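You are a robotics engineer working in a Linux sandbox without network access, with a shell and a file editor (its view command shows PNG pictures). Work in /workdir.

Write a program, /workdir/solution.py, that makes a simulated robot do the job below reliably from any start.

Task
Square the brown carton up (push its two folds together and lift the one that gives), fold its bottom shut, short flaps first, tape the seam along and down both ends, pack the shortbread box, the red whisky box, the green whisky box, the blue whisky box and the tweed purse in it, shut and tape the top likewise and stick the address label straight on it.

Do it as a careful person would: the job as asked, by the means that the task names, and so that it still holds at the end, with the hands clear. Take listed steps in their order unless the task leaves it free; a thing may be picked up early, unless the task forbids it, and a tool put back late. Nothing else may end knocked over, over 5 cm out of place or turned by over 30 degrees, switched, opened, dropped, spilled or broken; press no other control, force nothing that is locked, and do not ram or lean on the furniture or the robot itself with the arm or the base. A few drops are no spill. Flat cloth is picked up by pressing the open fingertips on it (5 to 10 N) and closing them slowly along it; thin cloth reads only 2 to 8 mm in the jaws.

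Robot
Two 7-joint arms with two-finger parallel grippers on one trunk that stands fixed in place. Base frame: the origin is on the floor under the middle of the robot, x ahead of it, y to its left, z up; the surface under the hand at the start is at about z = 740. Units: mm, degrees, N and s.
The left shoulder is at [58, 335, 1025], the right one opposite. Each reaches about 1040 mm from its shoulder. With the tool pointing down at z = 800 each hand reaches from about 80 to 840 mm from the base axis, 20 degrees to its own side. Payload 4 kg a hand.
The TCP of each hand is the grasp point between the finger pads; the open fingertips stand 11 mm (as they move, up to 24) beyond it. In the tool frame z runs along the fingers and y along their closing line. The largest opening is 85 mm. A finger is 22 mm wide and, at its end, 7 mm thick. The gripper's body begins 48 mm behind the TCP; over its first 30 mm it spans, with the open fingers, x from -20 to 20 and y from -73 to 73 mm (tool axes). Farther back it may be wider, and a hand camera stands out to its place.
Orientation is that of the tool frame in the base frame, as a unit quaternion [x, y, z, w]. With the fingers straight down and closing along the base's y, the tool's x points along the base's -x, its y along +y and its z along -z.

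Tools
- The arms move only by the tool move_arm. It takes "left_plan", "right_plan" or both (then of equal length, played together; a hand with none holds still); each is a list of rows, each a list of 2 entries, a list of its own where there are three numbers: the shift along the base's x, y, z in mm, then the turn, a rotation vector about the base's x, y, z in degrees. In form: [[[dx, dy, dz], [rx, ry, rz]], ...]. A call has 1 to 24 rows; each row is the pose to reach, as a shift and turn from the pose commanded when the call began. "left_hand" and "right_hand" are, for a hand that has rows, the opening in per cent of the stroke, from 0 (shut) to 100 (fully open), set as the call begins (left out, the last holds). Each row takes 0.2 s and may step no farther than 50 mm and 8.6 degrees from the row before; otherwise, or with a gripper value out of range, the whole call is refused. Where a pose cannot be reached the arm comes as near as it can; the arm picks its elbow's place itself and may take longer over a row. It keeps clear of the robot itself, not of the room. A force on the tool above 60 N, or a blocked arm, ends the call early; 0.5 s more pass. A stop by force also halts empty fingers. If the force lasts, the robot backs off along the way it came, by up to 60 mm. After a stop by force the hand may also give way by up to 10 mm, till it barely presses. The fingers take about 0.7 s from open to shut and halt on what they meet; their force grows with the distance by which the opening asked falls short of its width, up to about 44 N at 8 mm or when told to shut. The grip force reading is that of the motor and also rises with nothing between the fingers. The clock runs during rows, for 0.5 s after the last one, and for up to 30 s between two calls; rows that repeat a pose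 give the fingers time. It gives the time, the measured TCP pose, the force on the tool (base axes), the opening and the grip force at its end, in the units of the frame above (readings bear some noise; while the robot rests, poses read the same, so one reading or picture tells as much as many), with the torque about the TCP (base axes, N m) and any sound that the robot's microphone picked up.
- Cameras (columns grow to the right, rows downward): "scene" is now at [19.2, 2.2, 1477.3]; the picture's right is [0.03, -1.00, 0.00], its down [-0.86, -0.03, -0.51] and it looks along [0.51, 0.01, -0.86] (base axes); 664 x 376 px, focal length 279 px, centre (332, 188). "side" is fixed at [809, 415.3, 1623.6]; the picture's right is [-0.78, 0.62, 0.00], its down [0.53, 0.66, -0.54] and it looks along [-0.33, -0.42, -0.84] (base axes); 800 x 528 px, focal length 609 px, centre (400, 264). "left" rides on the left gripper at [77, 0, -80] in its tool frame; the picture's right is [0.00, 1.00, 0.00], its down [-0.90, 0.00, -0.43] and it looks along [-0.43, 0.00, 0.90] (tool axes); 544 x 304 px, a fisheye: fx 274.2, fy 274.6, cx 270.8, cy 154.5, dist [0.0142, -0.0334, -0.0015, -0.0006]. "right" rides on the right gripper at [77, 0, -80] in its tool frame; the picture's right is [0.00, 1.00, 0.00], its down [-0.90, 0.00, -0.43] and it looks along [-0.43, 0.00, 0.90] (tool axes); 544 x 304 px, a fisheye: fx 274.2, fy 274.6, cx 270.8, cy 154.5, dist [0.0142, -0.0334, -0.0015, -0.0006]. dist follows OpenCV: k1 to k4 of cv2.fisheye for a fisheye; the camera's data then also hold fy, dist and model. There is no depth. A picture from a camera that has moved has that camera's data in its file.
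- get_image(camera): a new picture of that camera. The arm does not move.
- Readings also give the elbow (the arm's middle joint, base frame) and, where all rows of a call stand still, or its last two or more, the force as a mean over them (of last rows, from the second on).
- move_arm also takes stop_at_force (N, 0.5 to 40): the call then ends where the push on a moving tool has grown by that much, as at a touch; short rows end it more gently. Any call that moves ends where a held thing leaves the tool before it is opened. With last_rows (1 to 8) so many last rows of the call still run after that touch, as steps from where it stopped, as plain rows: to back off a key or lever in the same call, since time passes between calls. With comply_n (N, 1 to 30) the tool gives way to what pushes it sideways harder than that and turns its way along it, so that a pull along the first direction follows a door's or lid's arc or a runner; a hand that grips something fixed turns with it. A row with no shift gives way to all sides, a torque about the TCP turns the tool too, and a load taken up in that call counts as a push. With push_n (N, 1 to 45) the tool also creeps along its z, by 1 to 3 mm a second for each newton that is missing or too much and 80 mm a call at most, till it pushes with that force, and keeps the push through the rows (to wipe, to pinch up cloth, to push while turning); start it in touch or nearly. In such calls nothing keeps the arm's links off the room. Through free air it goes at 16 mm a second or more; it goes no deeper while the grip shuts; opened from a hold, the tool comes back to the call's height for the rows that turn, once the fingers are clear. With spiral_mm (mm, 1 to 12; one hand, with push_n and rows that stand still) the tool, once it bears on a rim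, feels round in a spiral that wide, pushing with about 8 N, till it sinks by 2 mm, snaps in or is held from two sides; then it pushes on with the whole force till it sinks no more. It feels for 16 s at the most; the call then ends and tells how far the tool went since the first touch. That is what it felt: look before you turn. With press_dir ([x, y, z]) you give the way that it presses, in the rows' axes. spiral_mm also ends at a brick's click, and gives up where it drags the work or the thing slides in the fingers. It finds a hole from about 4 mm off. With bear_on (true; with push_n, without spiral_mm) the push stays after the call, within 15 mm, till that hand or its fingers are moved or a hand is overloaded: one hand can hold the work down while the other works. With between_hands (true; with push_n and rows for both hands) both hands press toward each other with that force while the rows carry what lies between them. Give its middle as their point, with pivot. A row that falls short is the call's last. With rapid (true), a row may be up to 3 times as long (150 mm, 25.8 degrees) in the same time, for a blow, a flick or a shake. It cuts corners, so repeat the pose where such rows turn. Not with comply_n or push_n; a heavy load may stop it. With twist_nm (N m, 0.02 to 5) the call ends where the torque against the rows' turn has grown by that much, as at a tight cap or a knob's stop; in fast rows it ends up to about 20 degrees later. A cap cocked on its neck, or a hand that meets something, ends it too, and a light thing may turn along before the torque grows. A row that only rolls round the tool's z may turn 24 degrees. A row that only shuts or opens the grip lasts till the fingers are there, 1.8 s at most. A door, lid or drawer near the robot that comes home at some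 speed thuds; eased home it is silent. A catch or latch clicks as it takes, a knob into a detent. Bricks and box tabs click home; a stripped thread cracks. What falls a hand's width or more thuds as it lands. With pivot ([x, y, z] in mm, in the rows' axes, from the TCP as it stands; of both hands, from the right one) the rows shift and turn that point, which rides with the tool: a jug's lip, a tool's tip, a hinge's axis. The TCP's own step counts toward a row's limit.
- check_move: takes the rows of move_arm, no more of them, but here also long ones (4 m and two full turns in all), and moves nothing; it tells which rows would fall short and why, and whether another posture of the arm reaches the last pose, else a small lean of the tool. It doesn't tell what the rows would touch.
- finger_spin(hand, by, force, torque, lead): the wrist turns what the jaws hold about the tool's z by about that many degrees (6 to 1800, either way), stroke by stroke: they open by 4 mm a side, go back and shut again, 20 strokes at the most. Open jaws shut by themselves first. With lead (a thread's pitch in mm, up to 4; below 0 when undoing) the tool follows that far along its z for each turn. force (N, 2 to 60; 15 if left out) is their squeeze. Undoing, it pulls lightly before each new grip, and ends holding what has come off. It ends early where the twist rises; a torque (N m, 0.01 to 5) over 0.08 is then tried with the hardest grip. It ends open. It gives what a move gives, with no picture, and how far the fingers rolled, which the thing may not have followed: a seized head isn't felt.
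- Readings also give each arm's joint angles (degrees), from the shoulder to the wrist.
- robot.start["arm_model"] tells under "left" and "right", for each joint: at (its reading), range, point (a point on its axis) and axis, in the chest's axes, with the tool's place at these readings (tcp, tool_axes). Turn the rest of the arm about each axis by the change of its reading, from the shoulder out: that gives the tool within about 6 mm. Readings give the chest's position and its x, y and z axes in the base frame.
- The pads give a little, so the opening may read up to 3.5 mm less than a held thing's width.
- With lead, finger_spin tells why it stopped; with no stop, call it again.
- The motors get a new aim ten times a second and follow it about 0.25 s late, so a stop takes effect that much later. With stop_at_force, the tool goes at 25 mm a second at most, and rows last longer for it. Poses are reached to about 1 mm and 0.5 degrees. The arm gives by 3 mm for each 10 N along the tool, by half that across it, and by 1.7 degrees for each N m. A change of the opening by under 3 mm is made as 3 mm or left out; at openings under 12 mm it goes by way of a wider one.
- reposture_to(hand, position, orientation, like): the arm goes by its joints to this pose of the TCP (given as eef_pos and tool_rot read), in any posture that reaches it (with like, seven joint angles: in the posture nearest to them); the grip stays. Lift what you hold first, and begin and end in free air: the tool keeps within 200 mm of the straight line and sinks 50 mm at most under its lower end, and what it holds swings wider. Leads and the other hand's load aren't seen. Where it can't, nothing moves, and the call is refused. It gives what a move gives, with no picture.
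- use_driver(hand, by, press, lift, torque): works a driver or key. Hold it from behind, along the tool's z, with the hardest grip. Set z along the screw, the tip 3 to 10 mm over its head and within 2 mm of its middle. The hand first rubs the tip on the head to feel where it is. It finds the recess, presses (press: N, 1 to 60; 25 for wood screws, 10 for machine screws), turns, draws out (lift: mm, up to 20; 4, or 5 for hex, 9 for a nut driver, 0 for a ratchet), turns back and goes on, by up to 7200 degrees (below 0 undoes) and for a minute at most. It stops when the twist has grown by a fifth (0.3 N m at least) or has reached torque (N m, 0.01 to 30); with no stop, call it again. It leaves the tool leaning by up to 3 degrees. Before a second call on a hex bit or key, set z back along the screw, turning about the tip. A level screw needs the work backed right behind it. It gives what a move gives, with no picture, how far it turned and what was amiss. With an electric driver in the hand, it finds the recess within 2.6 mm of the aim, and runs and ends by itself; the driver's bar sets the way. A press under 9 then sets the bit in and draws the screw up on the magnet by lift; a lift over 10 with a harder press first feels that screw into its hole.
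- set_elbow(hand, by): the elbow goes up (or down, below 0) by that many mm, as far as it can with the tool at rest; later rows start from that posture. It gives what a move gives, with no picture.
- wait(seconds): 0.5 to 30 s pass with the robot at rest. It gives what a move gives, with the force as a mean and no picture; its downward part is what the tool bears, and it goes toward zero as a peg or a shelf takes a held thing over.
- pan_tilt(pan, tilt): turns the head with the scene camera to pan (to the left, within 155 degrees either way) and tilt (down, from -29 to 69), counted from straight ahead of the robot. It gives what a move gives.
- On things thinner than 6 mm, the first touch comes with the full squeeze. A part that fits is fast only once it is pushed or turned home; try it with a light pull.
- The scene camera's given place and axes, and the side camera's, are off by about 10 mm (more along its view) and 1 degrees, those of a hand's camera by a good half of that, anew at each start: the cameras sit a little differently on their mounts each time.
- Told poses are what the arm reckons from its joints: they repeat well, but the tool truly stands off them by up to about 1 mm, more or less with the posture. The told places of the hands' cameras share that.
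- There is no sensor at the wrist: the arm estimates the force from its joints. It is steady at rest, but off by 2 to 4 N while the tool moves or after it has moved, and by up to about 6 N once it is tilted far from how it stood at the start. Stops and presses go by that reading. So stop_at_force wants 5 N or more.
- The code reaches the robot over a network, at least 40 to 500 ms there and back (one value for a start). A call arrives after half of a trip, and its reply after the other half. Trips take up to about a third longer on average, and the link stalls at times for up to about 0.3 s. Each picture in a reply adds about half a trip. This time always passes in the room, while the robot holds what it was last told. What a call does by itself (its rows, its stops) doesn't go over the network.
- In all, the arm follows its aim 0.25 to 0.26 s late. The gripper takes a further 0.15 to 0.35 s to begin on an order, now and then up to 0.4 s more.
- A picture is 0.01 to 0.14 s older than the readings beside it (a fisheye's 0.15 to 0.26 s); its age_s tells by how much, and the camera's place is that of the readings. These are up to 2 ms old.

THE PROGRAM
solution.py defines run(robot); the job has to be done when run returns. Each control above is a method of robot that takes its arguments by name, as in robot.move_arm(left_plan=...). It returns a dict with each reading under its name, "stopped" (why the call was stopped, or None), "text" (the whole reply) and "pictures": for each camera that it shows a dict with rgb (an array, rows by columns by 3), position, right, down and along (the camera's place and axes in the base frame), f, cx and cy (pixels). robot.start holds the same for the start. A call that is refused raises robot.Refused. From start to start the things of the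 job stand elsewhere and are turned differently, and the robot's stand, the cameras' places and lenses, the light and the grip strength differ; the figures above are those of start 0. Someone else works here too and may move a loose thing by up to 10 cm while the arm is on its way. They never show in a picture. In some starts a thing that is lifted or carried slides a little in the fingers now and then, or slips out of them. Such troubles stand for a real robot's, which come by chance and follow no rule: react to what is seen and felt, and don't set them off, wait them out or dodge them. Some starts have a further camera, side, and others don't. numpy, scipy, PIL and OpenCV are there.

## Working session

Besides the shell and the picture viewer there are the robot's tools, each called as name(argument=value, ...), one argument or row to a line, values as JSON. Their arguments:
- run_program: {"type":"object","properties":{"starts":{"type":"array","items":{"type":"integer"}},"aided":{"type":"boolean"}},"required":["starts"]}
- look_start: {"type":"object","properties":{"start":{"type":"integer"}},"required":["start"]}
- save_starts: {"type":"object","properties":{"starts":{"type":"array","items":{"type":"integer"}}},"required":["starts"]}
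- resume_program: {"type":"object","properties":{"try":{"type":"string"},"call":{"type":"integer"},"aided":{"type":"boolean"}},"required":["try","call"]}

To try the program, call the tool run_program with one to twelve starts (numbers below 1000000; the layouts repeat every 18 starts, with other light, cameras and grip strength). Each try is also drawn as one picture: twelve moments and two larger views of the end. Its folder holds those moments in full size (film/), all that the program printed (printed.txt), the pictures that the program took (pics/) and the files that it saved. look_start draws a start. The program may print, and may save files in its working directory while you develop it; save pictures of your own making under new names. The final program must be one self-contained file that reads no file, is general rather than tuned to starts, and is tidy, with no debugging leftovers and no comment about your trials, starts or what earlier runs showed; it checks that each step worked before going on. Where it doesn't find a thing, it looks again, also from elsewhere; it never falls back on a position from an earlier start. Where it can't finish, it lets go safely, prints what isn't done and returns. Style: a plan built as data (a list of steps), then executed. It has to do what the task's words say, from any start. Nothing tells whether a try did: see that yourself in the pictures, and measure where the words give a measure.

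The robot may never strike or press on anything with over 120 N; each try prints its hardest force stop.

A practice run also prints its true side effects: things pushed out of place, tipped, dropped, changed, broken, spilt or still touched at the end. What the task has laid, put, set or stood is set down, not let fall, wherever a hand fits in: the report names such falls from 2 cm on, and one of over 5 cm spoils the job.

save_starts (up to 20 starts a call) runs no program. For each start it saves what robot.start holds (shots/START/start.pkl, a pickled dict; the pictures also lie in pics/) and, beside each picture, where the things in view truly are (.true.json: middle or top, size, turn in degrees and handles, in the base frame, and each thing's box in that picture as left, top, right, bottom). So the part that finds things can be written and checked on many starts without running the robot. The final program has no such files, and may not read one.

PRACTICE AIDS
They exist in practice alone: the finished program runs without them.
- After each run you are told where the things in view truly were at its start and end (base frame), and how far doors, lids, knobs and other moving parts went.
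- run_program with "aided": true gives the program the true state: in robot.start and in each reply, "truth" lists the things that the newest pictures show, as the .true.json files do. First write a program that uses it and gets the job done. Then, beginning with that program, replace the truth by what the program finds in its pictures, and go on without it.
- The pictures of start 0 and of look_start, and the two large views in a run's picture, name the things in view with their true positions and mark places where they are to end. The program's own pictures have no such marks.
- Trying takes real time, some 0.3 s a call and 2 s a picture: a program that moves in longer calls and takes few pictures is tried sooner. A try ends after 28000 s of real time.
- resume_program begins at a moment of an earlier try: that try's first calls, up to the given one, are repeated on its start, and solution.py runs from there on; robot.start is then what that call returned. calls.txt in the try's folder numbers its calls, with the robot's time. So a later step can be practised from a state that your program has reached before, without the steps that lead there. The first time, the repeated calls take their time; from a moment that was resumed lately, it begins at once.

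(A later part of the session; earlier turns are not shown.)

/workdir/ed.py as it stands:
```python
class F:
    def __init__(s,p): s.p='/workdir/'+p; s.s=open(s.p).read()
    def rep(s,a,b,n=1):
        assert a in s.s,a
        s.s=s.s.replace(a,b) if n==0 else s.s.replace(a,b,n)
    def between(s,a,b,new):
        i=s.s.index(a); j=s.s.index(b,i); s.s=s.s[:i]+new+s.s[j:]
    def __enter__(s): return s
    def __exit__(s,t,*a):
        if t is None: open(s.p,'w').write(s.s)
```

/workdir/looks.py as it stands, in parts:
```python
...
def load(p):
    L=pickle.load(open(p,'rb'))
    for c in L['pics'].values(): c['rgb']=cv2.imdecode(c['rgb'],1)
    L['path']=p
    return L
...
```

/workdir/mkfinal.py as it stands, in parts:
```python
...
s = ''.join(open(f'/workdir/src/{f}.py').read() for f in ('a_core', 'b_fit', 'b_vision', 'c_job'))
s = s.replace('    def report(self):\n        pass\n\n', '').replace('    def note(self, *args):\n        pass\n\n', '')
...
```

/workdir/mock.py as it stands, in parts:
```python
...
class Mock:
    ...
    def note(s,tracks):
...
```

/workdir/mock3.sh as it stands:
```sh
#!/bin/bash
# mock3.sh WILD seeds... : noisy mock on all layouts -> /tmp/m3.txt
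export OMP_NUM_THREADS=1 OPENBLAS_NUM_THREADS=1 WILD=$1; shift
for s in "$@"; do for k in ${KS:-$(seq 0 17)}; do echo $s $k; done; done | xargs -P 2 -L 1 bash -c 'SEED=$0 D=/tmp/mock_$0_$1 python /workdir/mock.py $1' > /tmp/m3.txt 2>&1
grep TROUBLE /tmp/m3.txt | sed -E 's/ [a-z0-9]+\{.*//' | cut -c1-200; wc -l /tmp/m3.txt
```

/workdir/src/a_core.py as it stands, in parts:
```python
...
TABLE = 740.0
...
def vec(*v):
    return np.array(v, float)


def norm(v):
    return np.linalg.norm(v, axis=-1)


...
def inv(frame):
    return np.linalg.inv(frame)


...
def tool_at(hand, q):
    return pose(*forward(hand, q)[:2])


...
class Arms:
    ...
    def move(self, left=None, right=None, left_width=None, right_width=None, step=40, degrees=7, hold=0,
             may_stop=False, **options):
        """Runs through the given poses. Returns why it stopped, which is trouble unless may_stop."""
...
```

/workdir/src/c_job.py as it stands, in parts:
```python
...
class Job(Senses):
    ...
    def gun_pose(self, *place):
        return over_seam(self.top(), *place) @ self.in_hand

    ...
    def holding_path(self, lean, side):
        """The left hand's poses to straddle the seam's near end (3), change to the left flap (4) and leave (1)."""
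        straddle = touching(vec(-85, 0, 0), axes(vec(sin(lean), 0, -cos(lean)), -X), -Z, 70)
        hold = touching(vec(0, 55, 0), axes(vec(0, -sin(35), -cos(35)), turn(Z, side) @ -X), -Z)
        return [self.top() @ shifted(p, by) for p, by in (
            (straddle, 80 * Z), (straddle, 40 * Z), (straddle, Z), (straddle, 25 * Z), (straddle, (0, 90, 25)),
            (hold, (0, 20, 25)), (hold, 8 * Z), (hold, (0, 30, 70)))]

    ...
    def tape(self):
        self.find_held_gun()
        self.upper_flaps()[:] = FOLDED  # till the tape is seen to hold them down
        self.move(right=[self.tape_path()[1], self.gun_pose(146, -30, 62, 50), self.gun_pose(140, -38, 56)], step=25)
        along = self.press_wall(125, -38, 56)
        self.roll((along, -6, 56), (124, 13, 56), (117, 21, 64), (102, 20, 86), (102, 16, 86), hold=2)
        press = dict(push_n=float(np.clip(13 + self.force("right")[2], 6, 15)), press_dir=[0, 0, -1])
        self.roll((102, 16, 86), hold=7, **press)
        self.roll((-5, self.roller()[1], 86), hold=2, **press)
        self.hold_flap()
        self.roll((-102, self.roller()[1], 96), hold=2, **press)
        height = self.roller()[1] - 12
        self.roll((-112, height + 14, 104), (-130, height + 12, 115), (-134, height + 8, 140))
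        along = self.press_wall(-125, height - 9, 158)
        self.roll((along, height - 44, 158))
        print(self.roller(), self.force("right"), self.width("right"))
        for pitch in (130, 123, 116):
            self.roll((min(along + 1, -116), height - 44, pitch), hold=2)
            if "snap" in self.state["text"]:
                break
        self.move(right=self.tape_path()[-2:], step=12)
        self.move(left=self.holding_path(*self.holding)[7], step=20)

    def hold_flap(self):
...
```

```bash
cd /workdir && cat mock.py | cut -c1-220; grep -n "OUT_OF_BOUNDS =" -A3 src/*.py; grep -n "def obstacles" -A14 src/*.py | cut -c1-170; grep -n "def fixed_blocks" -A14 src/*.py | cut -c1-170; grep -n "def tape_way" -A10 src/c_job.py; grep -n "def over_seam" -A6 src/c_job.py; grep -n "def gun_balls" -A6 src/*.py;  grep -n "def gun_blocks" -A6 src/*.py; grep -n "^GUN_" -A1 src/*.py
```

```text
# mock.py [layouts...] : kinematic dry run of solution.py (dev build with truth)
import sys,json,pickle,os,io,contextlib,time
D=os.environ.get('D','/tmp/mock'); os.makedirs(D,exist_ok=True); os.chdir(D)
G={}; exec(compile(open('/workdir/solution.py').read(),'solution.py','exec'),G); globals().update({k:v for k,v in G.items() if not k.startswith('__')})
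LAY=json.load(open('/workdir/layouts.json'))
class Mock:
    class Refused(Exception): pass
    def __init__(s,k):
        s.start=pickle.load(open(f'/workdir/shots/{k}/start.pkl','rb')); s.start['truth']=LAY[str(k)]['truth']
        s.q={h:vec(*s.start[h+'_joint angles']) for h in HANDS}; s.w={h:85 for h in HANDS}; s.t=0; s.job=None; s.worst={}; s.step=''; s.gl={}
        s.cmd={h:tool_at(h,s.q[h]) for h in HANDS}; s.start.update(s.reply())
    def reply(s,stopped=None):
        r={'stopped':stopped,'text':'','time':s.t,'pictures':{}}
        for h in HANDS:
            T=tool_at(h,s.q[h]); r.update({h+'_eef_pos':T[:3,3].tolist(),h+'_tool_rot':Rotation.from_matrix(T[:3,:3]).as_quat().tolist(),h+'_joint angles':s.q[h].tolist(),h+'_ft_force':[0,0,0],h+'_torque':[0,0,0],h+'_gri
        return r
    def note(s,tracks):
        n=max(len(t) for t in tracks.values()); T={h:tracks.get(h,np.repeat(s.q[h][None],n,0)) for h in HANDS}
        B={h:arm_balls(h,T[h],s.job.load[h]) for h in HANDS}; w=s.worst.setdefault(s.step,{})
        def put(k,v,x=''):
            if v<w.get(k,1e9): w[k]=v; WH[s.step,k]=str([x.lineno for x in traceback.extract_stack() if x.filename=='solution.py'][0]-OFF)+x
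        D=norm(B['left'][0][:,:,None]-B['right'][0][:,None])-B['left'][1][:,None]-B['right'][1]
        put('arms',min(D[:,:10].min(),D[:,:,:10].min())); put('hands',D[:,:22,:22].min())
        if s.job.in_hand is not None and 'right' in tracks:
            p=forward('right',T['right'])[0]; s.gl[s.step]=s.gl.get(s.step,0)+int(norm(np.diff(p,axis=0)).sum())
        for h in tracks:
            put('J'+h[0],joint_margin(T[h]).min(),'j%d'%(1+np.minimum(T[h]-LOW,HIGH-T[h]).min(0).argmin())); D=np.array([(distance_to([b],B[h][0])-B[h][1]).min(0) for b in s.job.fixed_blocks()[1:]+OWN_BODY]); put('room'+
            put('tab'+h[0],(B[h][0][:,:,2]-B[h][1]-TABLE)[:,np.r_[:10,12:len(HAND_BALLS)+10]].min())
    def move_arm(s,**kw):
        tr={}; miss=0
        for h in HANDS:
            if kw.get(h+'_hand') is not None: s.w[h]=max(kw[h+'_hand']*0.85,22*any(x.name=='take_gun' for x in traceback.extract_stack()))
            if h+'_plan' not in kw: continue
            rows=[pose(s.cmd[h][:3,3]+d,Rotation.from_rotvec(np.radians(r)).as_matrix()@s.cmd[h][:3,:3]) for d,r in kw[h+'_plan']]
            tr[h],m=follow(h,s.q[h],rows); s.q[h]=tr[h][-1]; s.cmd[h]=rows[-1]; miss=max(miss,m)
        s.t+=0.5+0.2*len(rows); s.note(tr); return s.reply('short' if miss>10 else None)
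    def reposture_to(s,hand,position,orientation,like):
        q=vec(*like); s.note({hand:np.linspace(s.q[hand],q,20)}); s.t+=np.abs(q-s.q[hand]).max()/12; s.q[hand]=q; s.cmd[hand]=tool_at(hand,q); return s.reply()
    def wait(s,seconds): s.t+=seconds; return s.reply()
    def get_image(s,camera): return {'pictures':{camera:{'rgb':np.zeros((4,4,3),np.uint8)}}}
    def pan_tilt(s,**k): return s.reply()
MOCKW={}; WH={}; OFF=open('/workdir/solution.py').read().split('# ---------------------------------------------------------------- the job')[0].count('\n')-2
def press_wall(s,along,height,pitch):
    s.roll((along+13*np.sign(along),height,pitch)); s.roll((along,height,pitch)); return along
Job.press_wall=press_wall
def survey(self):
    lay=LAY[str(K)]; self.room=np.array(lay['room']); get=lambda n:[t for t in lay['truth'] if t['name']==n]
    c=(get("brown carton")+[dict(centre=[506,77],yaw=-111)])[0]; self.flat=flat_pose(*c["centre"][:2],c["yaw"])
    g=get("red tape gun"); g=flat_pose(*g[0]["centre"][:2],g[0]["yaw"]) if g else self.room@pose((225,-290,0)); self.gun=np.array(lay['gun']) if 'gun' in lay else g@pose((142,-51,29))
    l=get("address label")[0]; self.label=flat_pose(*l["centre"][:2],l["yaw"]+90,815); w=sorted(get("whisky box"),key=lambda t:t.get("colour",0))
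    self.things={n:flat_pose(*t["centre"][:2],t["yaw"],t["centre"][2]) for n,t in zip(GOODS,get("shortbread box")+w+get("tweed purse"))}
    if SEED:
        self.room=jit(self.room,3,9,.5); self.gun=jit(self.gun,2*WILD,2*WILD,.5*WILD); self.label=jit(self.label,2*WILD,2*WILD,WILD); self.flat=jit(self.flat,2,2,.5)
        self.things={n:jit(p,2*WILD,2*WILD,2*WILD**2) for n,p in self.things.items()}
        w=[n for n in GOODS if 'whisky' in n]; self.things.update(zip(w,[self.things[n] for n in RNG.permutation(w)])) if WILD>1 else 0
    self.gun_home=self.gun_spot=self.gun.copy(); self.park(*HANDS); true=self.flat; self.flat=jit(true,10,10,1) if SEED else true
    self.views_of_flat(); self.flat=true; self.park(*HANDS)
SEED=int(os.environ.get('SEED',0)); WILD=float(os.environ.get('WILD',1))
def jit(p,*s): return moved(p,RNG.normal(0,s))
_carry=Job.carry
def carry(s,*a):
    _carry(s,*a)
    if SEED: s.carton=jit(s.carton,4,3,1)
Job.carry=carry
Senses.survey=survey; PLAN[0]=('',(survey,)); Senses.find=lambda s,n,sh,old,w,spread=(),rests=():(old,np.zeros(len(spread))); Senses.view=Senses.look=lambda *a,**k:[]
Senses.find_held_gun=Senses.find_held_label=lambda s:None; Senses.shows_colour=lambda *a:1
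def check_tape(s): s.look_from(at(s.top(),(135,0,-20)),HANDS,[165],(180,150,-150),(.45,.3))
Senses.locate=lambda s,n,*a,**k:n=='carton'
SUB={Job.check_flaps:lambda *a:None,Job.check_tape:check_tape}
G['LOG']=open('log.txt','w'); G['MOCK']=True
VERB='-v' in sys.argv; only=[a[1:] for a in sys.argv if a[0]=='+']
for k in [int(a) for a in sys.argv[1:] if a.isdigit()] or range(18):
    m=Mock(k); job=Job(Counting(m,0)); m.job=job; out=''; t0=time.process_time()
    K=k; RNG=np.random.default_rng(100*SEED+k)
    for name,(_,*acts) in zip(NAMES,PLAN):
        m.step=name; G['LOG'].write(f'== {name}\n')
        try:
            with contextlib.redirect_stdout(G['LOG']): [SUB.get(f,f)(job,*args) for f,*args in acts]
        except Exception as e: out+=f' {name}: TROUBLE {e!r} {[f.lineno for f in traceback.extract_tb(e.__traceback__)][1:]}'; break
    for name,w in m.worst.items():
        bad={a:f'{round(v)}@{WH[name,a]}' for a,v in w.items() if VERB and (not only or name in only) or v<{'h':-15,'J':5,'r':12,'a':5,'t':5}[a[0]]}
        if bad: out+=f' {name}{bad}'.replace("'",'').replace(': ','=').replace(',','')
    print(f'{k}/{SEED}',f't={m.t:.0f} gun',*m.gl.values(),out,flush=True)
src/a_core.py:254:OUT_OF_BOUNDS = [block(pose(), (150, -1200, 600), (1200, 1200, TABLE + 40)),
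src/a_core.py-255-                 block(pose(), (800, -1200, 1250), (1200, 1200, 2000)),
src/a_core.py-256-                 block(pose(), (-900, -1200, 1650), (1200, 1200, 2400))]
src/a_core.py-257-
src/c_job.py:40:    def obstacles(self):
src/c_job.py-41-        return self.fixed_blocks() + self.loose_blocks() + self.carton_blocks()
src/c_job.py-42-
src/c_job.py-43-    def gaps(self, hand, q, links_only=False, other_arm=True):
src/c_job.py-44-        """Also keeps a held gun from lying level, as it may then droop in the fingers."""
src/c_job.py-45-        gaps = super().gaps(hand, q, links_only, other_arm)
src/c_job.py-46-        if hand == "right" and self.in_hand is not None and not links_only:
src/c_job.py-47-            level = np.abs(forward(hand, q)[1][..., 2:, :] @ self.in_hand[2, :3])
src/c_job.py-48-            gaps = np.concatenate([gaps, 115 - 150 * level], -1)
src/c_job.py-49-        return gaps
src/c_job.py-50-
src/c_job.py-51-    def extent(self):
src/c_job.py-52-        heights = [CARD + FLAP * cos(np.clip(min(angles), 0, 90)) - CARD * (min(angles) <= 0) for angles in self.flaps]
src/c_job.py-53-        return -HALF - Z * heights[0], HALF + Z * heights[1]
src/c_job.py-54-
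src/c_job.py:17:    def fixed_blocks(self):
src/c_job.py-18-        leaflets = block(self.room @ pose((492, 0, 0), turn(Y, 20)), (0, -1200, 0), (300, 215, 288))
src/c_job.py-19-        return [block(self.room, low, high) for low, high in FURNITURE] + [leaflets]
src/c_job.py-20-
src/c_job.py-21-    def label_blocks(self):
src/c_job.py-22-        return [block(self.label, (-57, -38, -5), (57, 38, 0)), block(self.label, (-35, -50, -75), (85, 50, -62)),
src/c_job.py-23-                block(self.label, (-28, -23, -75), (57, 23, 0))]
src/c_job.py-24-
src/c_job.py-25-    def loose_blocks(self):
src/c_job.py-26-        blocks = [block(place, -vec(*GOODS[name]) / 2, vec(*GOODS[name]) / 2) for name, place in self.things.items()]
src/c_job.py-27-        if self.label is not None:
src/c_job.py-28-            blocks += self.label_blocks()
src/c_job.py-29-        if self.gun is not None and self.in_hand is None:
src/c_job.py-30-            blocks += gun_blocks(self.gun)
src/c_job.py-31-        return blocks
799:def tape_way(top):
800-    """The roller's places, roughly: beside the carton, up its far wall, along the seam, down the near wall and away."""
801-    table = TABLE - top[2, 3]
802-    return [(30, table + 165, 85, 135), (138, table + 135, 72, 112), (140, -38, 56), (125, 14, 56), (102, 14, 86),
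803-            (-5, 12, 86), (-108, 12, 100), (-134, -9, 158), (-122, -46, 158), (-142, -40, 120), (-140, 40, 110)]
804-
805-
806-GUN_GRIP = pose((-184, 34.5, -1), axes(vec(-sin(20), 0, -cos(20)), -X))
807-PACKING = {  # counted from the middle of the top: where along the seam a thing goes down, where it ends, its floor
808-    "shortbread box": (-39, -39, -100.5), "red whisky box": (32, -16, -104), "green whisky box": (39, 39, -100.5),
809-    "blue whisky box": (-38, -38, -65), "tweed purse": (30, 30, -65)}
794:def over_seam(top, along, height, pitch, aside=0):
795-    """The gun's pose with its roller at this place over the seam, along which it runs towards the robot."""
796-    return pose(at(top, (along, -aside, height)), axes(-top[:3, 1], -top[:3, 0] * cos(pitch) - Z * sin(pitch)))
797-
798-
799-def tape_way(top):
800-    """The roller's places, roughly: beside the carton, up its far wall, along the seam, down the near wall and away."""
src/c_job.py:789:def gun_balls(grip):
src/c_job.py-790-    balls = vec((0, 4, 0, 30), (-50, 30, 0, 36), (-104, 60, 0, 58), (-235, 34, 0, 18), (-283, 34, 0, 18))
src/c_job.py-791-    return np.c_[at(inv(grip), balls[:, :3]), balls[:, 3]]
src/c_job.py-792-
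src/c_job.py-793-
src/c_job.py-794-def over_seam(top, along, height, pitch, aside=0):
src/c_job.py-795-    """The gun's pose with its roller at this place over the seam, along which it runs towards the robot."""
src/c_job.py:784:def gun_blocks(gun):
src/c_job.py-785-    return [block(gun, (-295, 24, -29), (-160, 45, 20)), block(gun, (-60, -12, -29), (12, 50, 29)),
src/c_job.py-786-            block(gun, (-158, 35, -29), (-50, 85, 29)), block(gun, (-135, 8, -29), (-75, 112, 29))]
src/c_job.py-787-
src/c_job.py-788-
src/c_job.py-789-def gun_balls(grip):
src/c_job.py-790-    balls = vec((0, 4, 0, 30), (-50, 30, 0, 36), (-104, 60, 0, 58), (-235, 34, 0, 18), (-283, 34, 0, 18))
src/b_fit.py:45:GUN_RESTS = [pose(29 * Z), pose(12 * Z, turn(Y, -7) @ turn(X, 90)),  # on its back, an edge, its face, the other edge
src/b_fit.py-46-             pose(29 * Z, turn(X, 180)), pose(146 * Z, turn(Y, -21) @ turn(X, 270))]
src/b_fit.py:47:GUN_LEANS = [propped(rest, rise, 20) for rest, rise in zip(GUN_RESTS, (36, 32, 36, 0))]
src/b_fit.py-48-
--
src/c_job.py:806:GUN_GRIP = pose((-184, 34.5, -1), axes(vec(-sin(20), 0, -cos(20)), -X))
src/c_job.py-807-PACKING = {  # counted from the middle of the top: where along the seam a thing goes down, where it ends, its floor
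```

```bash
cd /workdir && python mk.py && python - <<'E'
from ed import F
with F('mock.py') as f:
    f.rep("""        q=vec(*like); s.note({hand:np.linspace(s.q[hand],q,20)});""","""        q=vec(*like)
        if hand=='right' and s.job.in_hand is not None: CARRY.append((s.step,[x.name for x in traceback.extract_stack() if x.name in('tape_ready','return_gun')],[inv(s.job.room)@tool_at(hand,x)@inv(s.job.in_hand) for x in np.linspace(s.q[hand],q,12)],inv(s.job.room)@s.job.top(),inv(s.job.room)@s.job.label,s.q[hand].copy(),q))
        s.note({hand:np.linspace(s.q[hand],q,20)});""")
    f.rep("""    K=k; RNG""","""    CARRY=[]; K=k; RNG""")
    f.rep("""    for name,w in m.worst.items():""","""    pickle.dump(CARRY,open(f'/tmp/carry_{k}.pkl','wb'))
    for name,w in m.worst.items():""")
E
cat > carryplot.py <<'E'
import pickle,numpy as np,cv2,sys
ims=[]
for k in range(18):
    C=pickle.load(open(f'/tmp/carry_{k}.pkl','rb')); im=np.full((250,240,3),255,np.uint8)
    P=lambda p:(int(75-p[1]*.25),int(165-p[0]*.25))
    cv2.rectangle(im,P((0,300)),P((620,-650)),(200,200,200),1); cv2.rectangle(im,P((180,-420)),P((330,-650)),(0,120,200),1); cv2.line(im,P((492,215)),P((492,-240)),(0,120,200),1)
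    top={}; 
    for step,who,T,t,l,*_ in C:
        col={('tape1','tape_ready'):(255,0,0),('tape1','return_gun'):(255,200,0),('tape2','tape_ready'):(0,0,255),('tape2','return_gun'):(200,0,255)}.get((step,who[-1]),(0,160,0))
        com=np.array([x[:3,:3]@(-127,45,0)+x[:3,3] for x in T]); 
        for a,b in zip(com,com[1:]): cv2.line(im,P(a),P(b),col,1,cv2.LINE_AA)
        top.setdefault((step,who[-1]),[]).append(com)
        cv2.polylines(im,[np.array([P(t[:3,:3]@(a,b,0)+t[:3,3]) for a,b in((113,78),(113,-78),(-113,-78),(-113,78))])],1,(150,150,150))
        if step=='tape1': cv2.circle(im,P(l[:3,3]),10,(0,0,0))
    for i,(key,v) in enumerate(list(top.items())[:4]):
        c=np.vstack(v); cv2.putText(im,f'{key[0]} {key[1][:3]} n{len(v)} len{np.linalg.norm(np.diff(c,axis=0),axis=1).sum():.0f} h{c[:,2].max():.0f}',(3,200+13*i),0,.38,(0,0,0),1,cv2.LINE_AA)
    cv2.putText(im,str(k),(3,24),0,.5,(0,0,0),1); ims.append(im)
cv2.imwrite('v/a.png',np.vstack([np.hstack(ims[i:i+6]) for i in range(0,18,6)]))
E
time ./mock3.sh 1 0; python carryplot.py
```

```text
18 /tmp/m3.txt
real	6m15.833s
user	12m10.436s
sys	0m6.243s
```

View /workdir/v/a.png

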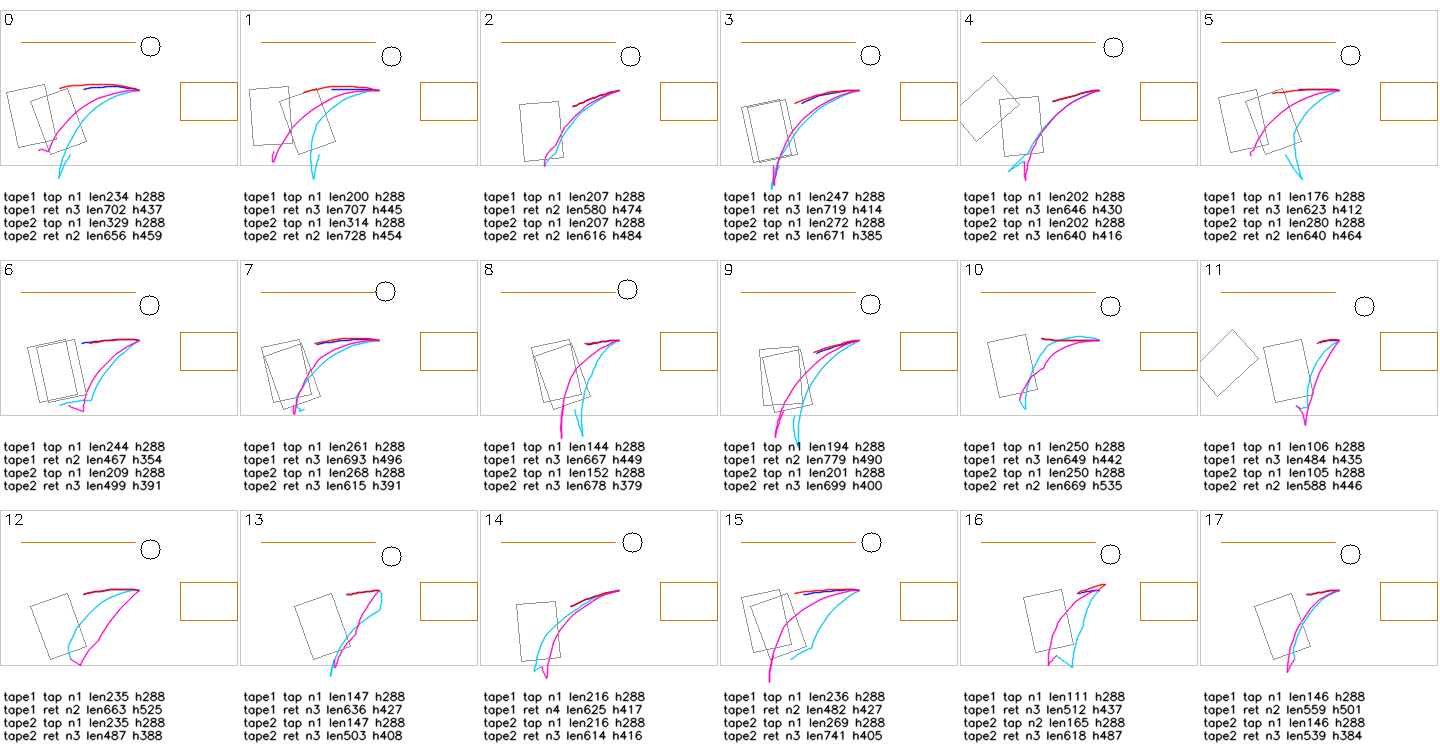

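```bash
cd /workdir; python pc.py v/a.png 3 0.85 76.91.278,279,280,284,285,286,332,333,334; grep -n "^FURNITURE" -A10 src/*.py | cut -c1-170; grep -n "def find_gun" -A22 src/b_vision.py; grep -n "def plainest" -A14 src/c_job.py; grep -n "def awkwardness" -A22 src/c_job.py
```

```text
src/a_core.py:14:FURNITURE = [  # corners, counted from the table's front edge: depth, to the left, height
src/a_core.py-15-    ((0, -1200, -100), (900, 1200, 0)), ((690, -1200, 0), (900, 1200, 1200)),  # table and wall
src/a_core.py-16-    ((372, -400, 460), (900, -95, 580)), ((535, -180, 350), (900, 140, 410)),  # wall lamps
src/a_core.py-17-    ((425, 440, 0), (900, 1200, 275)), ((260, 393, 0), (365, 1200, 80)),  # other people's work
src/a_core.py-18-    ((255, 620, 0), (900, 1200, 220)), ((40, -1200, 0), (340, -400, 50)),
src/a_core.py-19-    ((175, -1200, 0), (340, -408, 148)), ((80, -1200, 0), (900, -660, 340))]
src/a_core.py-20-LONG, SHORT, FLAP, CARD = 220.0, 150.0, 75.0, 3.0  # the carton, inside its walls
src/a_core.py-21-HALF = np.array([LONG / 2 + CARD, SHORT / 2 + CARD, 50.5])
src/a_core.py-22-GOODS = {"shortbread box": (110, 55, 36), "red whisky box": (110, 36, 36), "green whisky box": (110, 36, 36),
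src/a_core.py-23-         "blue whisky box": (110, 36, 36), "tweed purse": (90, 56, 24)}
src/a_core.py-24-
126:    def find_gun(self, within=None):
127-        try:
128-            self.gun = self.find("tape gun", gun_shape, self.gun, within, rests=GUN_RESTS * self.gun_fell)[0]
129-        except Unseen:
130-            gun, lean = self.find("tape gun", lambda *v: gun_shape(propped(*v)), self.gun, None, (8, 8), GUN_LEANS)
131-            self.gun = propped(gun, *lean)
132-        self.gun_fell = False
133-
134-    def find_label(self, within=None):
135-        self.label = self.find("label", label_shape, self.label, within)[0]
136-
137-    def find_thing(self, name, within=None):
138-        self.things[name] = self.find(name, lambda place: box_shape(name, place), self.things[name], within)[0]
139-
140-    def find_carton(self, within=None):
141-        self.carton, values = self.find("carton", self.carton_at, self.carton, within, (2, 10, 10, 10, 10))
142-        self.corner += values[0]
143-
144-    def find_held_gun(self):
145-        def grip(v):
146-            return pose((v[1], 0, v[2])) @ self.in_hand @ pose(rot=turn(Y, v[0]))
147-
148-        views, tool, fits = self.look(loaded=False), self.tool("right"), []
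72:    def plainest(self, paths_of, *choices, avoid=(), limit=150):
73-        """Like easiest, but the last choice comes in groups, of which a later one is only for need."""
74-        for group in choices[-1]:
75-            choice = self.easiest(paths_of, *choices[:-1], group, avoid=avoid)
76-            if self.awkwardness(paths_of(*choice), avoid) < limit:
77-                return choice
78-        return self.easiest(paths_of, *choices[:-1], [c for group in choices[-1] for c in group], avoid=avoid)
79-
80-    def both(self, path_of, **options):
81-        return self.move(**{h: path_of(h) for h in HANDS}, **options)
82-
83-    def squeeze(self, left, right, force):
84-        self.move(left, right, step=50, degrees=8.5, push_n=force, between_hands=True)
85-
86-    # ------------------------------------------------------------ squaring up
55:    def awkwardness(self, paths, avoid=()):
56-        """The cost of paths for the arms, with that of coming near things or each other, or at first near avoid."""
57-        balls = np.vstack([HAND_BALLS[2:], (0, 0, -HAND, 60)])
58-        centres = [np.array([at(p, balls[:, :3]) for p in path]) for path in paths.values()]
59-        gap = min((distance_to(self.fixed_blocks() + self.loose_blocks(), c) - balls[:, 3]).min() for c in centres)
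60-        gap = min(gap, (distance_to(avoid, centres[0][:2]) - balls[:, 3]).min())
61-        if len(centres) == 2:
62-            apart = norm(centres[0][:, :, None] - centres[1][:, None]) - balls[:, 3] - balls[:, 3:]
63-            gap = min(gap, apart.min() - 10)
64-        turns = [norm(difference(*leg)[1]) for path in paths.values() for leg in zip(path, path[1:])]
65-        cost = 0.5 * max(0, 10 - gap) ** 2 + 3 * max(0, max(turns, default=0) - 110)
66-        return cost + sum(self.rate(h, path)[1][0] for h, path in paths.items())
67-
68-    def easiest(self, paths_of, *choices, avoid=()):
69-        """The combination of choices whose paths suit the arms best."""
70-        return min(product(*choices), key=lambda c: self.awkwardness(paths_of(*c), avoid))
71-
72-    def plainest(self, paths_of, *choices, avoid=(), limit=150):
73-        """Like easiest, but the last choice comes in groups, of which a later one is only for need."""
74-        for group in choices[-1]:
75-            choice = self.easiest(paths_of, *choices[:-1], group, avoid=avoid)
76-            if self.awkwardness(paths_of(*choice), avoid) < limit:
77-                return choice
```

View /workdir/v/a.png

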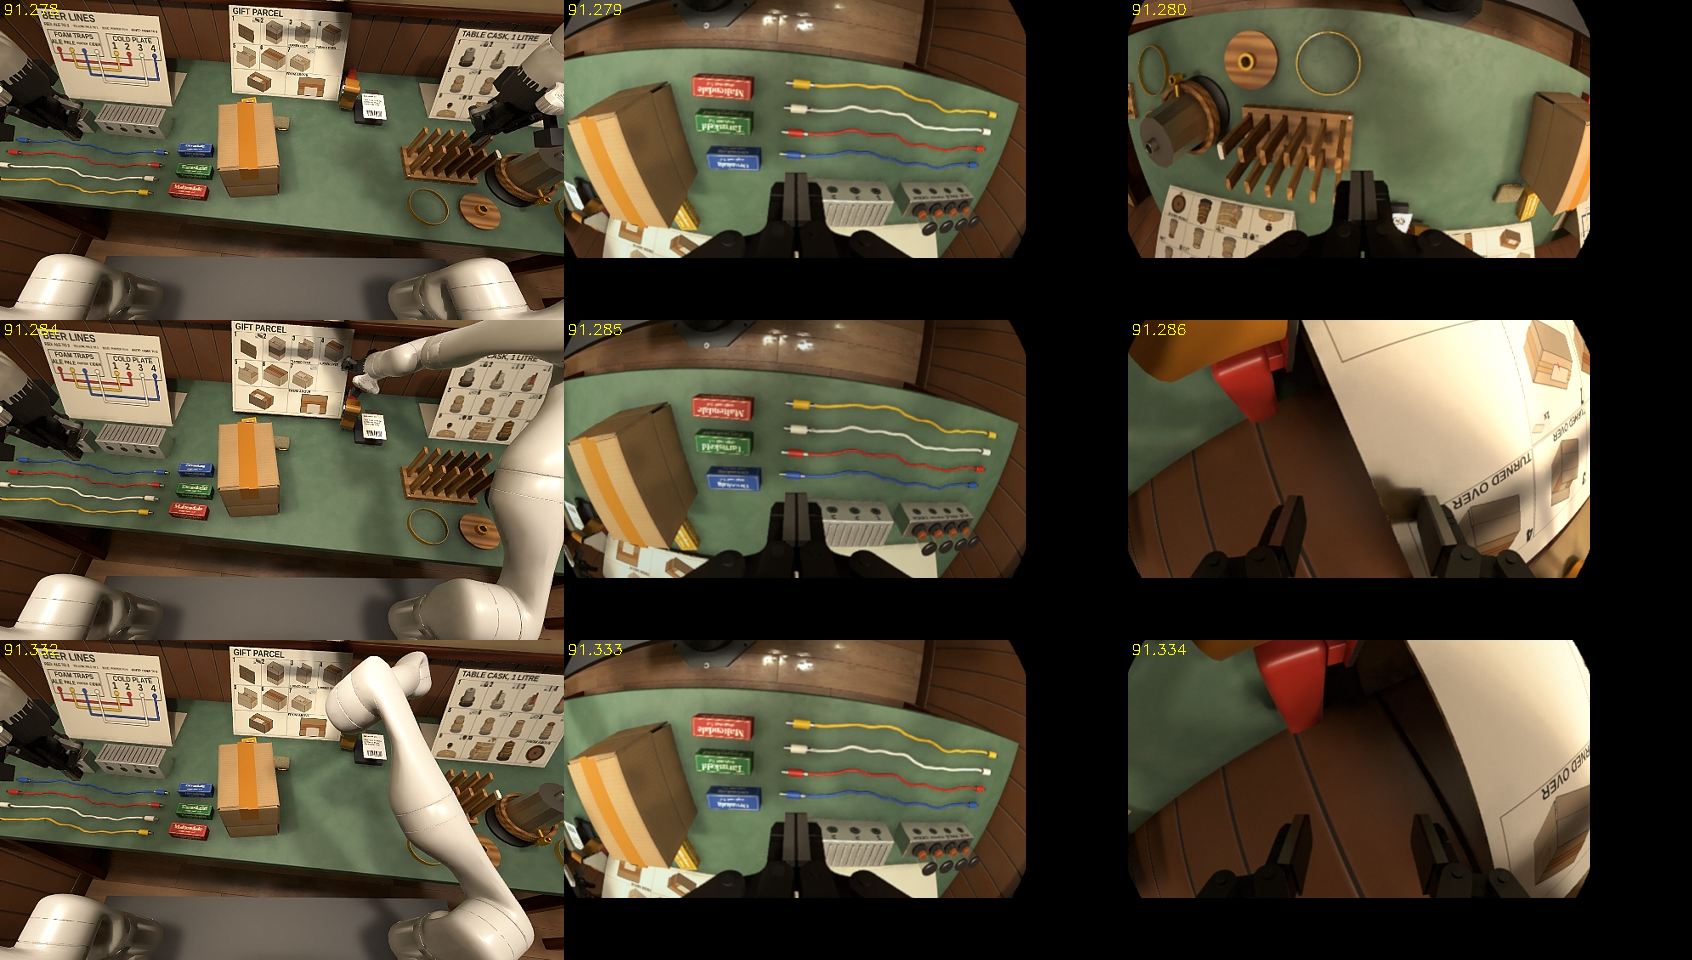

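```bash
cd /workdir && cp /tmp/m3.txt /tmp/m3_before.txt; grep -n "tape_way\|tape_path" src/*.py | cut -c1-150; grep -n "^def rims" -A4 src/*.py; grep -n "^def tip_pose" -A5 src/*.py; grep -n "^def gun_shape" -A12 src/b_fit.py; grep -n "^HAND_BALLS" -A4 src/a_core.py; grep -n "def others" -A5 src/*.py; grep -n "    def grip" -A10 src/a_core.py; cat rp.py | cut -c1-200; cat env.py | cut -c1-200
```

```text
src/c_job.py:364:        path = [over_seam(top, *p) @ GUN_GRIP for p in tape_way(top)]
src/c_job.py:441:        taping = self.rate("right", [over_seam(self.top(), *p) @ GUN_GRIP for p in tape_way(self.top())])[0]
src/c_job.py:510:        lane = [b for p in tape_way(self.top())[-4:] for b in gun_blocks(over_seam(self.top(), *p))]
src/c_job.py:521:    def tape_path(self):
src/c_job.py:522:        return [self.gun_pose(*p) for p in tape_way(self.top())]
src/c_job.py:526:        self.travel("right", *self.tape_path())
src/c_job.py:558:        self.move(right=[self.tape_path()[1], self.gun_pose(146, -30, 62, 50), self.gun_pose(140, -38, 56)], step=25)
src/c_job.py:575:        self.move(right=self.tape_path()[-2:], step=12)
src/c_job.py:799:def tape_way(top):
src/b_fit.py:84:def rims(blocks):
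src/b_fit.py-85-    """Points along the edges of these blocks."""
src/b_fit.py-86-    return np.concatenate([at(inv(into), edge_points(half, 15)[0]) for into, half in blocks])
src/b_fit.py-87-
src/b_fit.py-88-
src/a_core.py:129:def tip_pose(point, rot, width=0):
src/a_core.py-130-    """The tool's pose with the middle between its fingertips at this point."""
src/a_core.py-131-    return pose(point - rot[:, 2] * tip_reach(width), rot)
src/a_core.py-132-
src/a_core.py-133-
src/a_core.py-134-def viewpoint(eye, target, up):
32:def gun_shape(gun):
33-    roll = gun @ pose((-104.2, 60, 0))
34-    return {"tape": disc(roll, 53.2, 24),
35-            None: [block(gun, (-60, -12, -29), (12, 40, 29)), block(gun, (-180, 8, -29), (-50, 75, -27))],
36-            "red": [block(gun, (-295, 23.5, -16), (-165, 45.5, 16)), *disc(roll @ pose(24 * Z), 38, 0.5)]}
37-
38-
39-def propped(gun, rise=0, pitch=0):
40-    """A gun that leans on something: its roll is higher, and its handle is raised round the roll."""
41-    hub = at(gun, (-104, 60, 0))
42-    return pose(hub + rise * Z, turn(unit(np.cross(Z, gun[:3, 0])), pitch)) @ pose(-hub) @ gun
43-
44-
148:HAND_BALLS = np.array([  # x, y, z and radius in the tool frame
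149-    (0, 30, 0, 22), (0, -30, 0, 22), (0, 48, -55, 26), (0, -48, -55, 26), (0, 0, -85, 42),
150-    (78, 0, -97, 26), (-36, 0, -103, 26), (55, 22, -155, 34), (55, -22, -155, 34),
151-    (0, 0, -135, 42), (0, 0, -190, 46), (0, 0, -250, 48)], float)
152-
src/b_vision.py:66:    def others(self, name):
src/b_vision.py-67-        """The blocks of everything that may hide this thing."""
src/b_vision.py-68-        shapes = {n: box_shape(n, place) for n, place in self.things.items()}
src/b_vision.py-69-        if self.carton is not None:
src/b_vision.py-70-            shapes["carton"] = self.carton_at(self.carton)
src/b_vision.py-71-        if self.gun is not None and self.in_hand is None:
286:    def grip(self, **widths):
287-        self.move(**{h: self.aim[h] for h in widths}, **{h + "_width": w for h, w in widths.items()}, hold=3)
288-
289-    def move(self, left=None, right=None, left_width=None, right_width=None, step=40, degrees=7, hold=0,
290-             may_stop=False, **options):
291-        """Runs through the given poses. Returns why it stopped, which is trouble unless may_stop."""
292-        goals = {h: g if isinstance(g, list) else [g] for h, g in zip(HANDS, (left, right)) if g is not None}
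293-        rows = subdivide([[self.aim[h], *g] for h, g in goals.items()], step, degrees)
294-        rows = {h: r + r[-1:] * hold for h, r in zip(goals, rows)}
295-        grips = {h + "_hand": float(np.clip(w / 0.85, 0, 100))
296-                 for h, w in zip(HANDS, (left_width, right_width)) if w is not None}
# rp.py: a robot that replays the pictures of a final-build run in order (for the first survey views)
exec(open('env.py').read()); import pc
class Replay:
    def __init__(s,run,start,first=1):
        s.F=[(c,f) for c,f in pc.files(run,start).items() if c>=first]; s.n=0; s.start=pickle.load(open(f'/workdir/shots/{start%18}/start.pkl','rb'))
        s.start={**s.start,'left_joint angles':[-87,34,-113,103,-149,-92,-30],'right_joint angles':[-85,36,-114,103,32,93,148]}
    def pan_tilt(s,**k): pass
    def get_image(s,camera):
        c,f=s.F.pop(0); assert camera in f,(camera,f); s.n=c; return {'pictures':{camera:pic(f)}}
def note(s,name,place,values,share,doubt): say(' ',name,ints(place[:2,3]),round(yaw_of(place)),round(100*share),np.round(doubt[:3],1))
Job.note=Senses.note=note
# exec this: the dev build's names, and jb(run,start,step) = a Job from a saved state
import os,pickle,glob,json
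_d=os.getcwd(); os.chdir('/tmp'); exec(open('/workdir/solution.py').read()); os.chdir(_d); print=say; LOG=open('/dev/null','w')
def jb(run,start,step):
    j=Job.__new__(Job); j.__dict__.update(pickle.load(open(f'/workdir/runs/{run:03d}_start{start}/st_{step}.pkl','rb'))); j.random=np.random.default_rng(0); return j
LAY=json.load(open('/workdir/layouts.json'))
def lj(k,packed=False):
    s=Job.__new__(Job); lay=LAY[str(k)]; s.room=np.array(lay['room']); get=lambda n:[t for t in lay['truth'] if t['name']==n]
    s.state=pickle.load(open(f'/workdir/shots/{k}/start.pkl','rb')); s.load={h:[] for h in HANDS}; s.in_hand=s.carton=None; s.flaps=np.zeros((2,2)); s.corner=90; s.random=np.random.default_rng(0)
    g=get("red tape gun"); g=flat_pose(*g[0]["centre"][:2],g[0]["yaw"]) if g else s.room@pose((225,-290,0)); s.gun=np.array(lay['gun']) if 'gun' in lay else g@pose((142,-51,29))
    l=get("address label")[0]; s.label=flat_pose(*l["centre"][:2],l["yaw"]+90,815); w=sorted(get("whisky box"),key=lambda t:t.get("colour",0))
    s.things={} if packed else {n:flat_pose(*t["centre"][:2],t["yaw"],t["centre"][2]) for n,t in zip(GOODS,get("shortbread box")+w+get("tweed purse"))}
    return s
MOCK=True
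class Rep:
    def __init__(s,pics): s.pics=pics; s.n=0
    def get_image(s,camera): return {'pictures':s.pics}
def looks(run,start,tag=None):
    for p in sorted(glob.glob(f'/workdir/runs/{run:03d}_start{start}/look_*.pkl')):
        L=pickle.load(open(p,'rb')); L['n']=int(p[-8:-4]); L['dir']=os.path.dirname(p)
        if tag is None or L['tag'][-1]==tag or L['n']==tag: yield L
def at_look(L):
    j=Job.__new__(Job); j.__dict__.update(L['job']); j.state=L['state']; j.random=np.random.default_rng(0)
    j.robot=Rep({c:{**p,'rgb':cv2.imdecode(p['rgb'],-1)} for c,p in L['pics'].items()}); return j
Senses.look=_look
def pic(f): return {**json.load(open(f[:-4]+'.json')),'rgb':cv2.imread(f)[...,::-1]}
```

```bash
cd /workdir && python - <<'E'
from ed import F
with F('src/c_job.py') as f:
    f.rep("""        self.move(left=self.holding_path(*self.holding)[7], step=20)
""","""        self.move(self.holding_path(*self.holding)[7], self.gun_pose(-55, 40, 95, 125), step=18, degrees=5)
        self.move(right=self.gun_pose(0, TABLE + 125 - self.top()[2, 3], 88, 150), step=18, degrees=5)
""")
E
python mk.py; time ./mock3.sh 1 0; python carryplot.py; sort -n /tmp/m3.txt | grep -oE "^[0-9]+/|tape[12]\{[^}]*\}" | tr '\n' ' ' ; echo; echo BEFORE; sort -n /tmp/m3_before.txt | grep -oE "^[0-9]+/|tape[12]\{[^}]*\}" | tr '\n' ' '
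```

```text
18 /tmp/m3.txt
0/ tape1{roomr=5@558b9/8} 1/ tape1{Jr=3@568j4 roomr=5@558b9/8} tape2{roomr=11@558b2/26} 2/ tape1{roomr=0@476b7/8} tape2{roomr=0@476b7/8} 3/ 4/ tape1{roomr=0@476b7/8} tape2{roomr=0@476b7/8} 5/ tape1{Jr=5@568j4 roomr=-1@577b7/8} 6/ tape2{roomr=7@476b7/8} 7/ 8/ tape1{roomr=-6@577b7/8} tape2{roomr=-6@577b7/8} 9/ tape1{roomr=-4@577b7/8} tape2{roomr=0@476b7/8} 10/ tape1{roomr=5@558b2/26} tape2{roomr=7@558b2/26} 11/ tape1{roomr=-6@577b7/8} tape2{roomr=-6@577b7/8} 12/ 13/ tape1{roomr=-6@577b7/8} tape2{roomr=-6@577b7/8} 14/ tape1{roomr=4@476b7/8} tape2{roomr=5@476b1/8} 15/ tape1{roomr=2@476b1/8} tape2{roomr=2@476b1/8} 16/ tape1{roomr=-6@577b7/8} tape2{roomr=-6@577b7/8} 17/ tape1{roomr=-6@577b7/8} tape2{roomr=-6@577b7/8} 
BEFORE
0/ tape1{roomr=5@558b9/8} 1/ tape1{Jr=3@568j4 roomr=5@558b9/8} tape2{roomr=11@558b2/26} 2/ 3/ 4/ 5/ tape1{Jr=5@568j4 roomr=5@558b9/8} 6/ 7/ 8/ tape1{roomr=6@476b1/8} tape2{roomr=6@476b1/8} 9/ 10/ tape1{roomr=5@558b2/26} tape2{roomr=7@558b2/26} 11/ 12/ 13/ 14/ tape1{roomr=5@476b1/8} tape2{roomr=5@476b1/8} 15/ tape1{roomr=2@476b1/8} tape2{roomr=2@476b1/8} 16/ 17/ 
real	6m18.397s
user	12m10.969s
sys	0m6.055s
```

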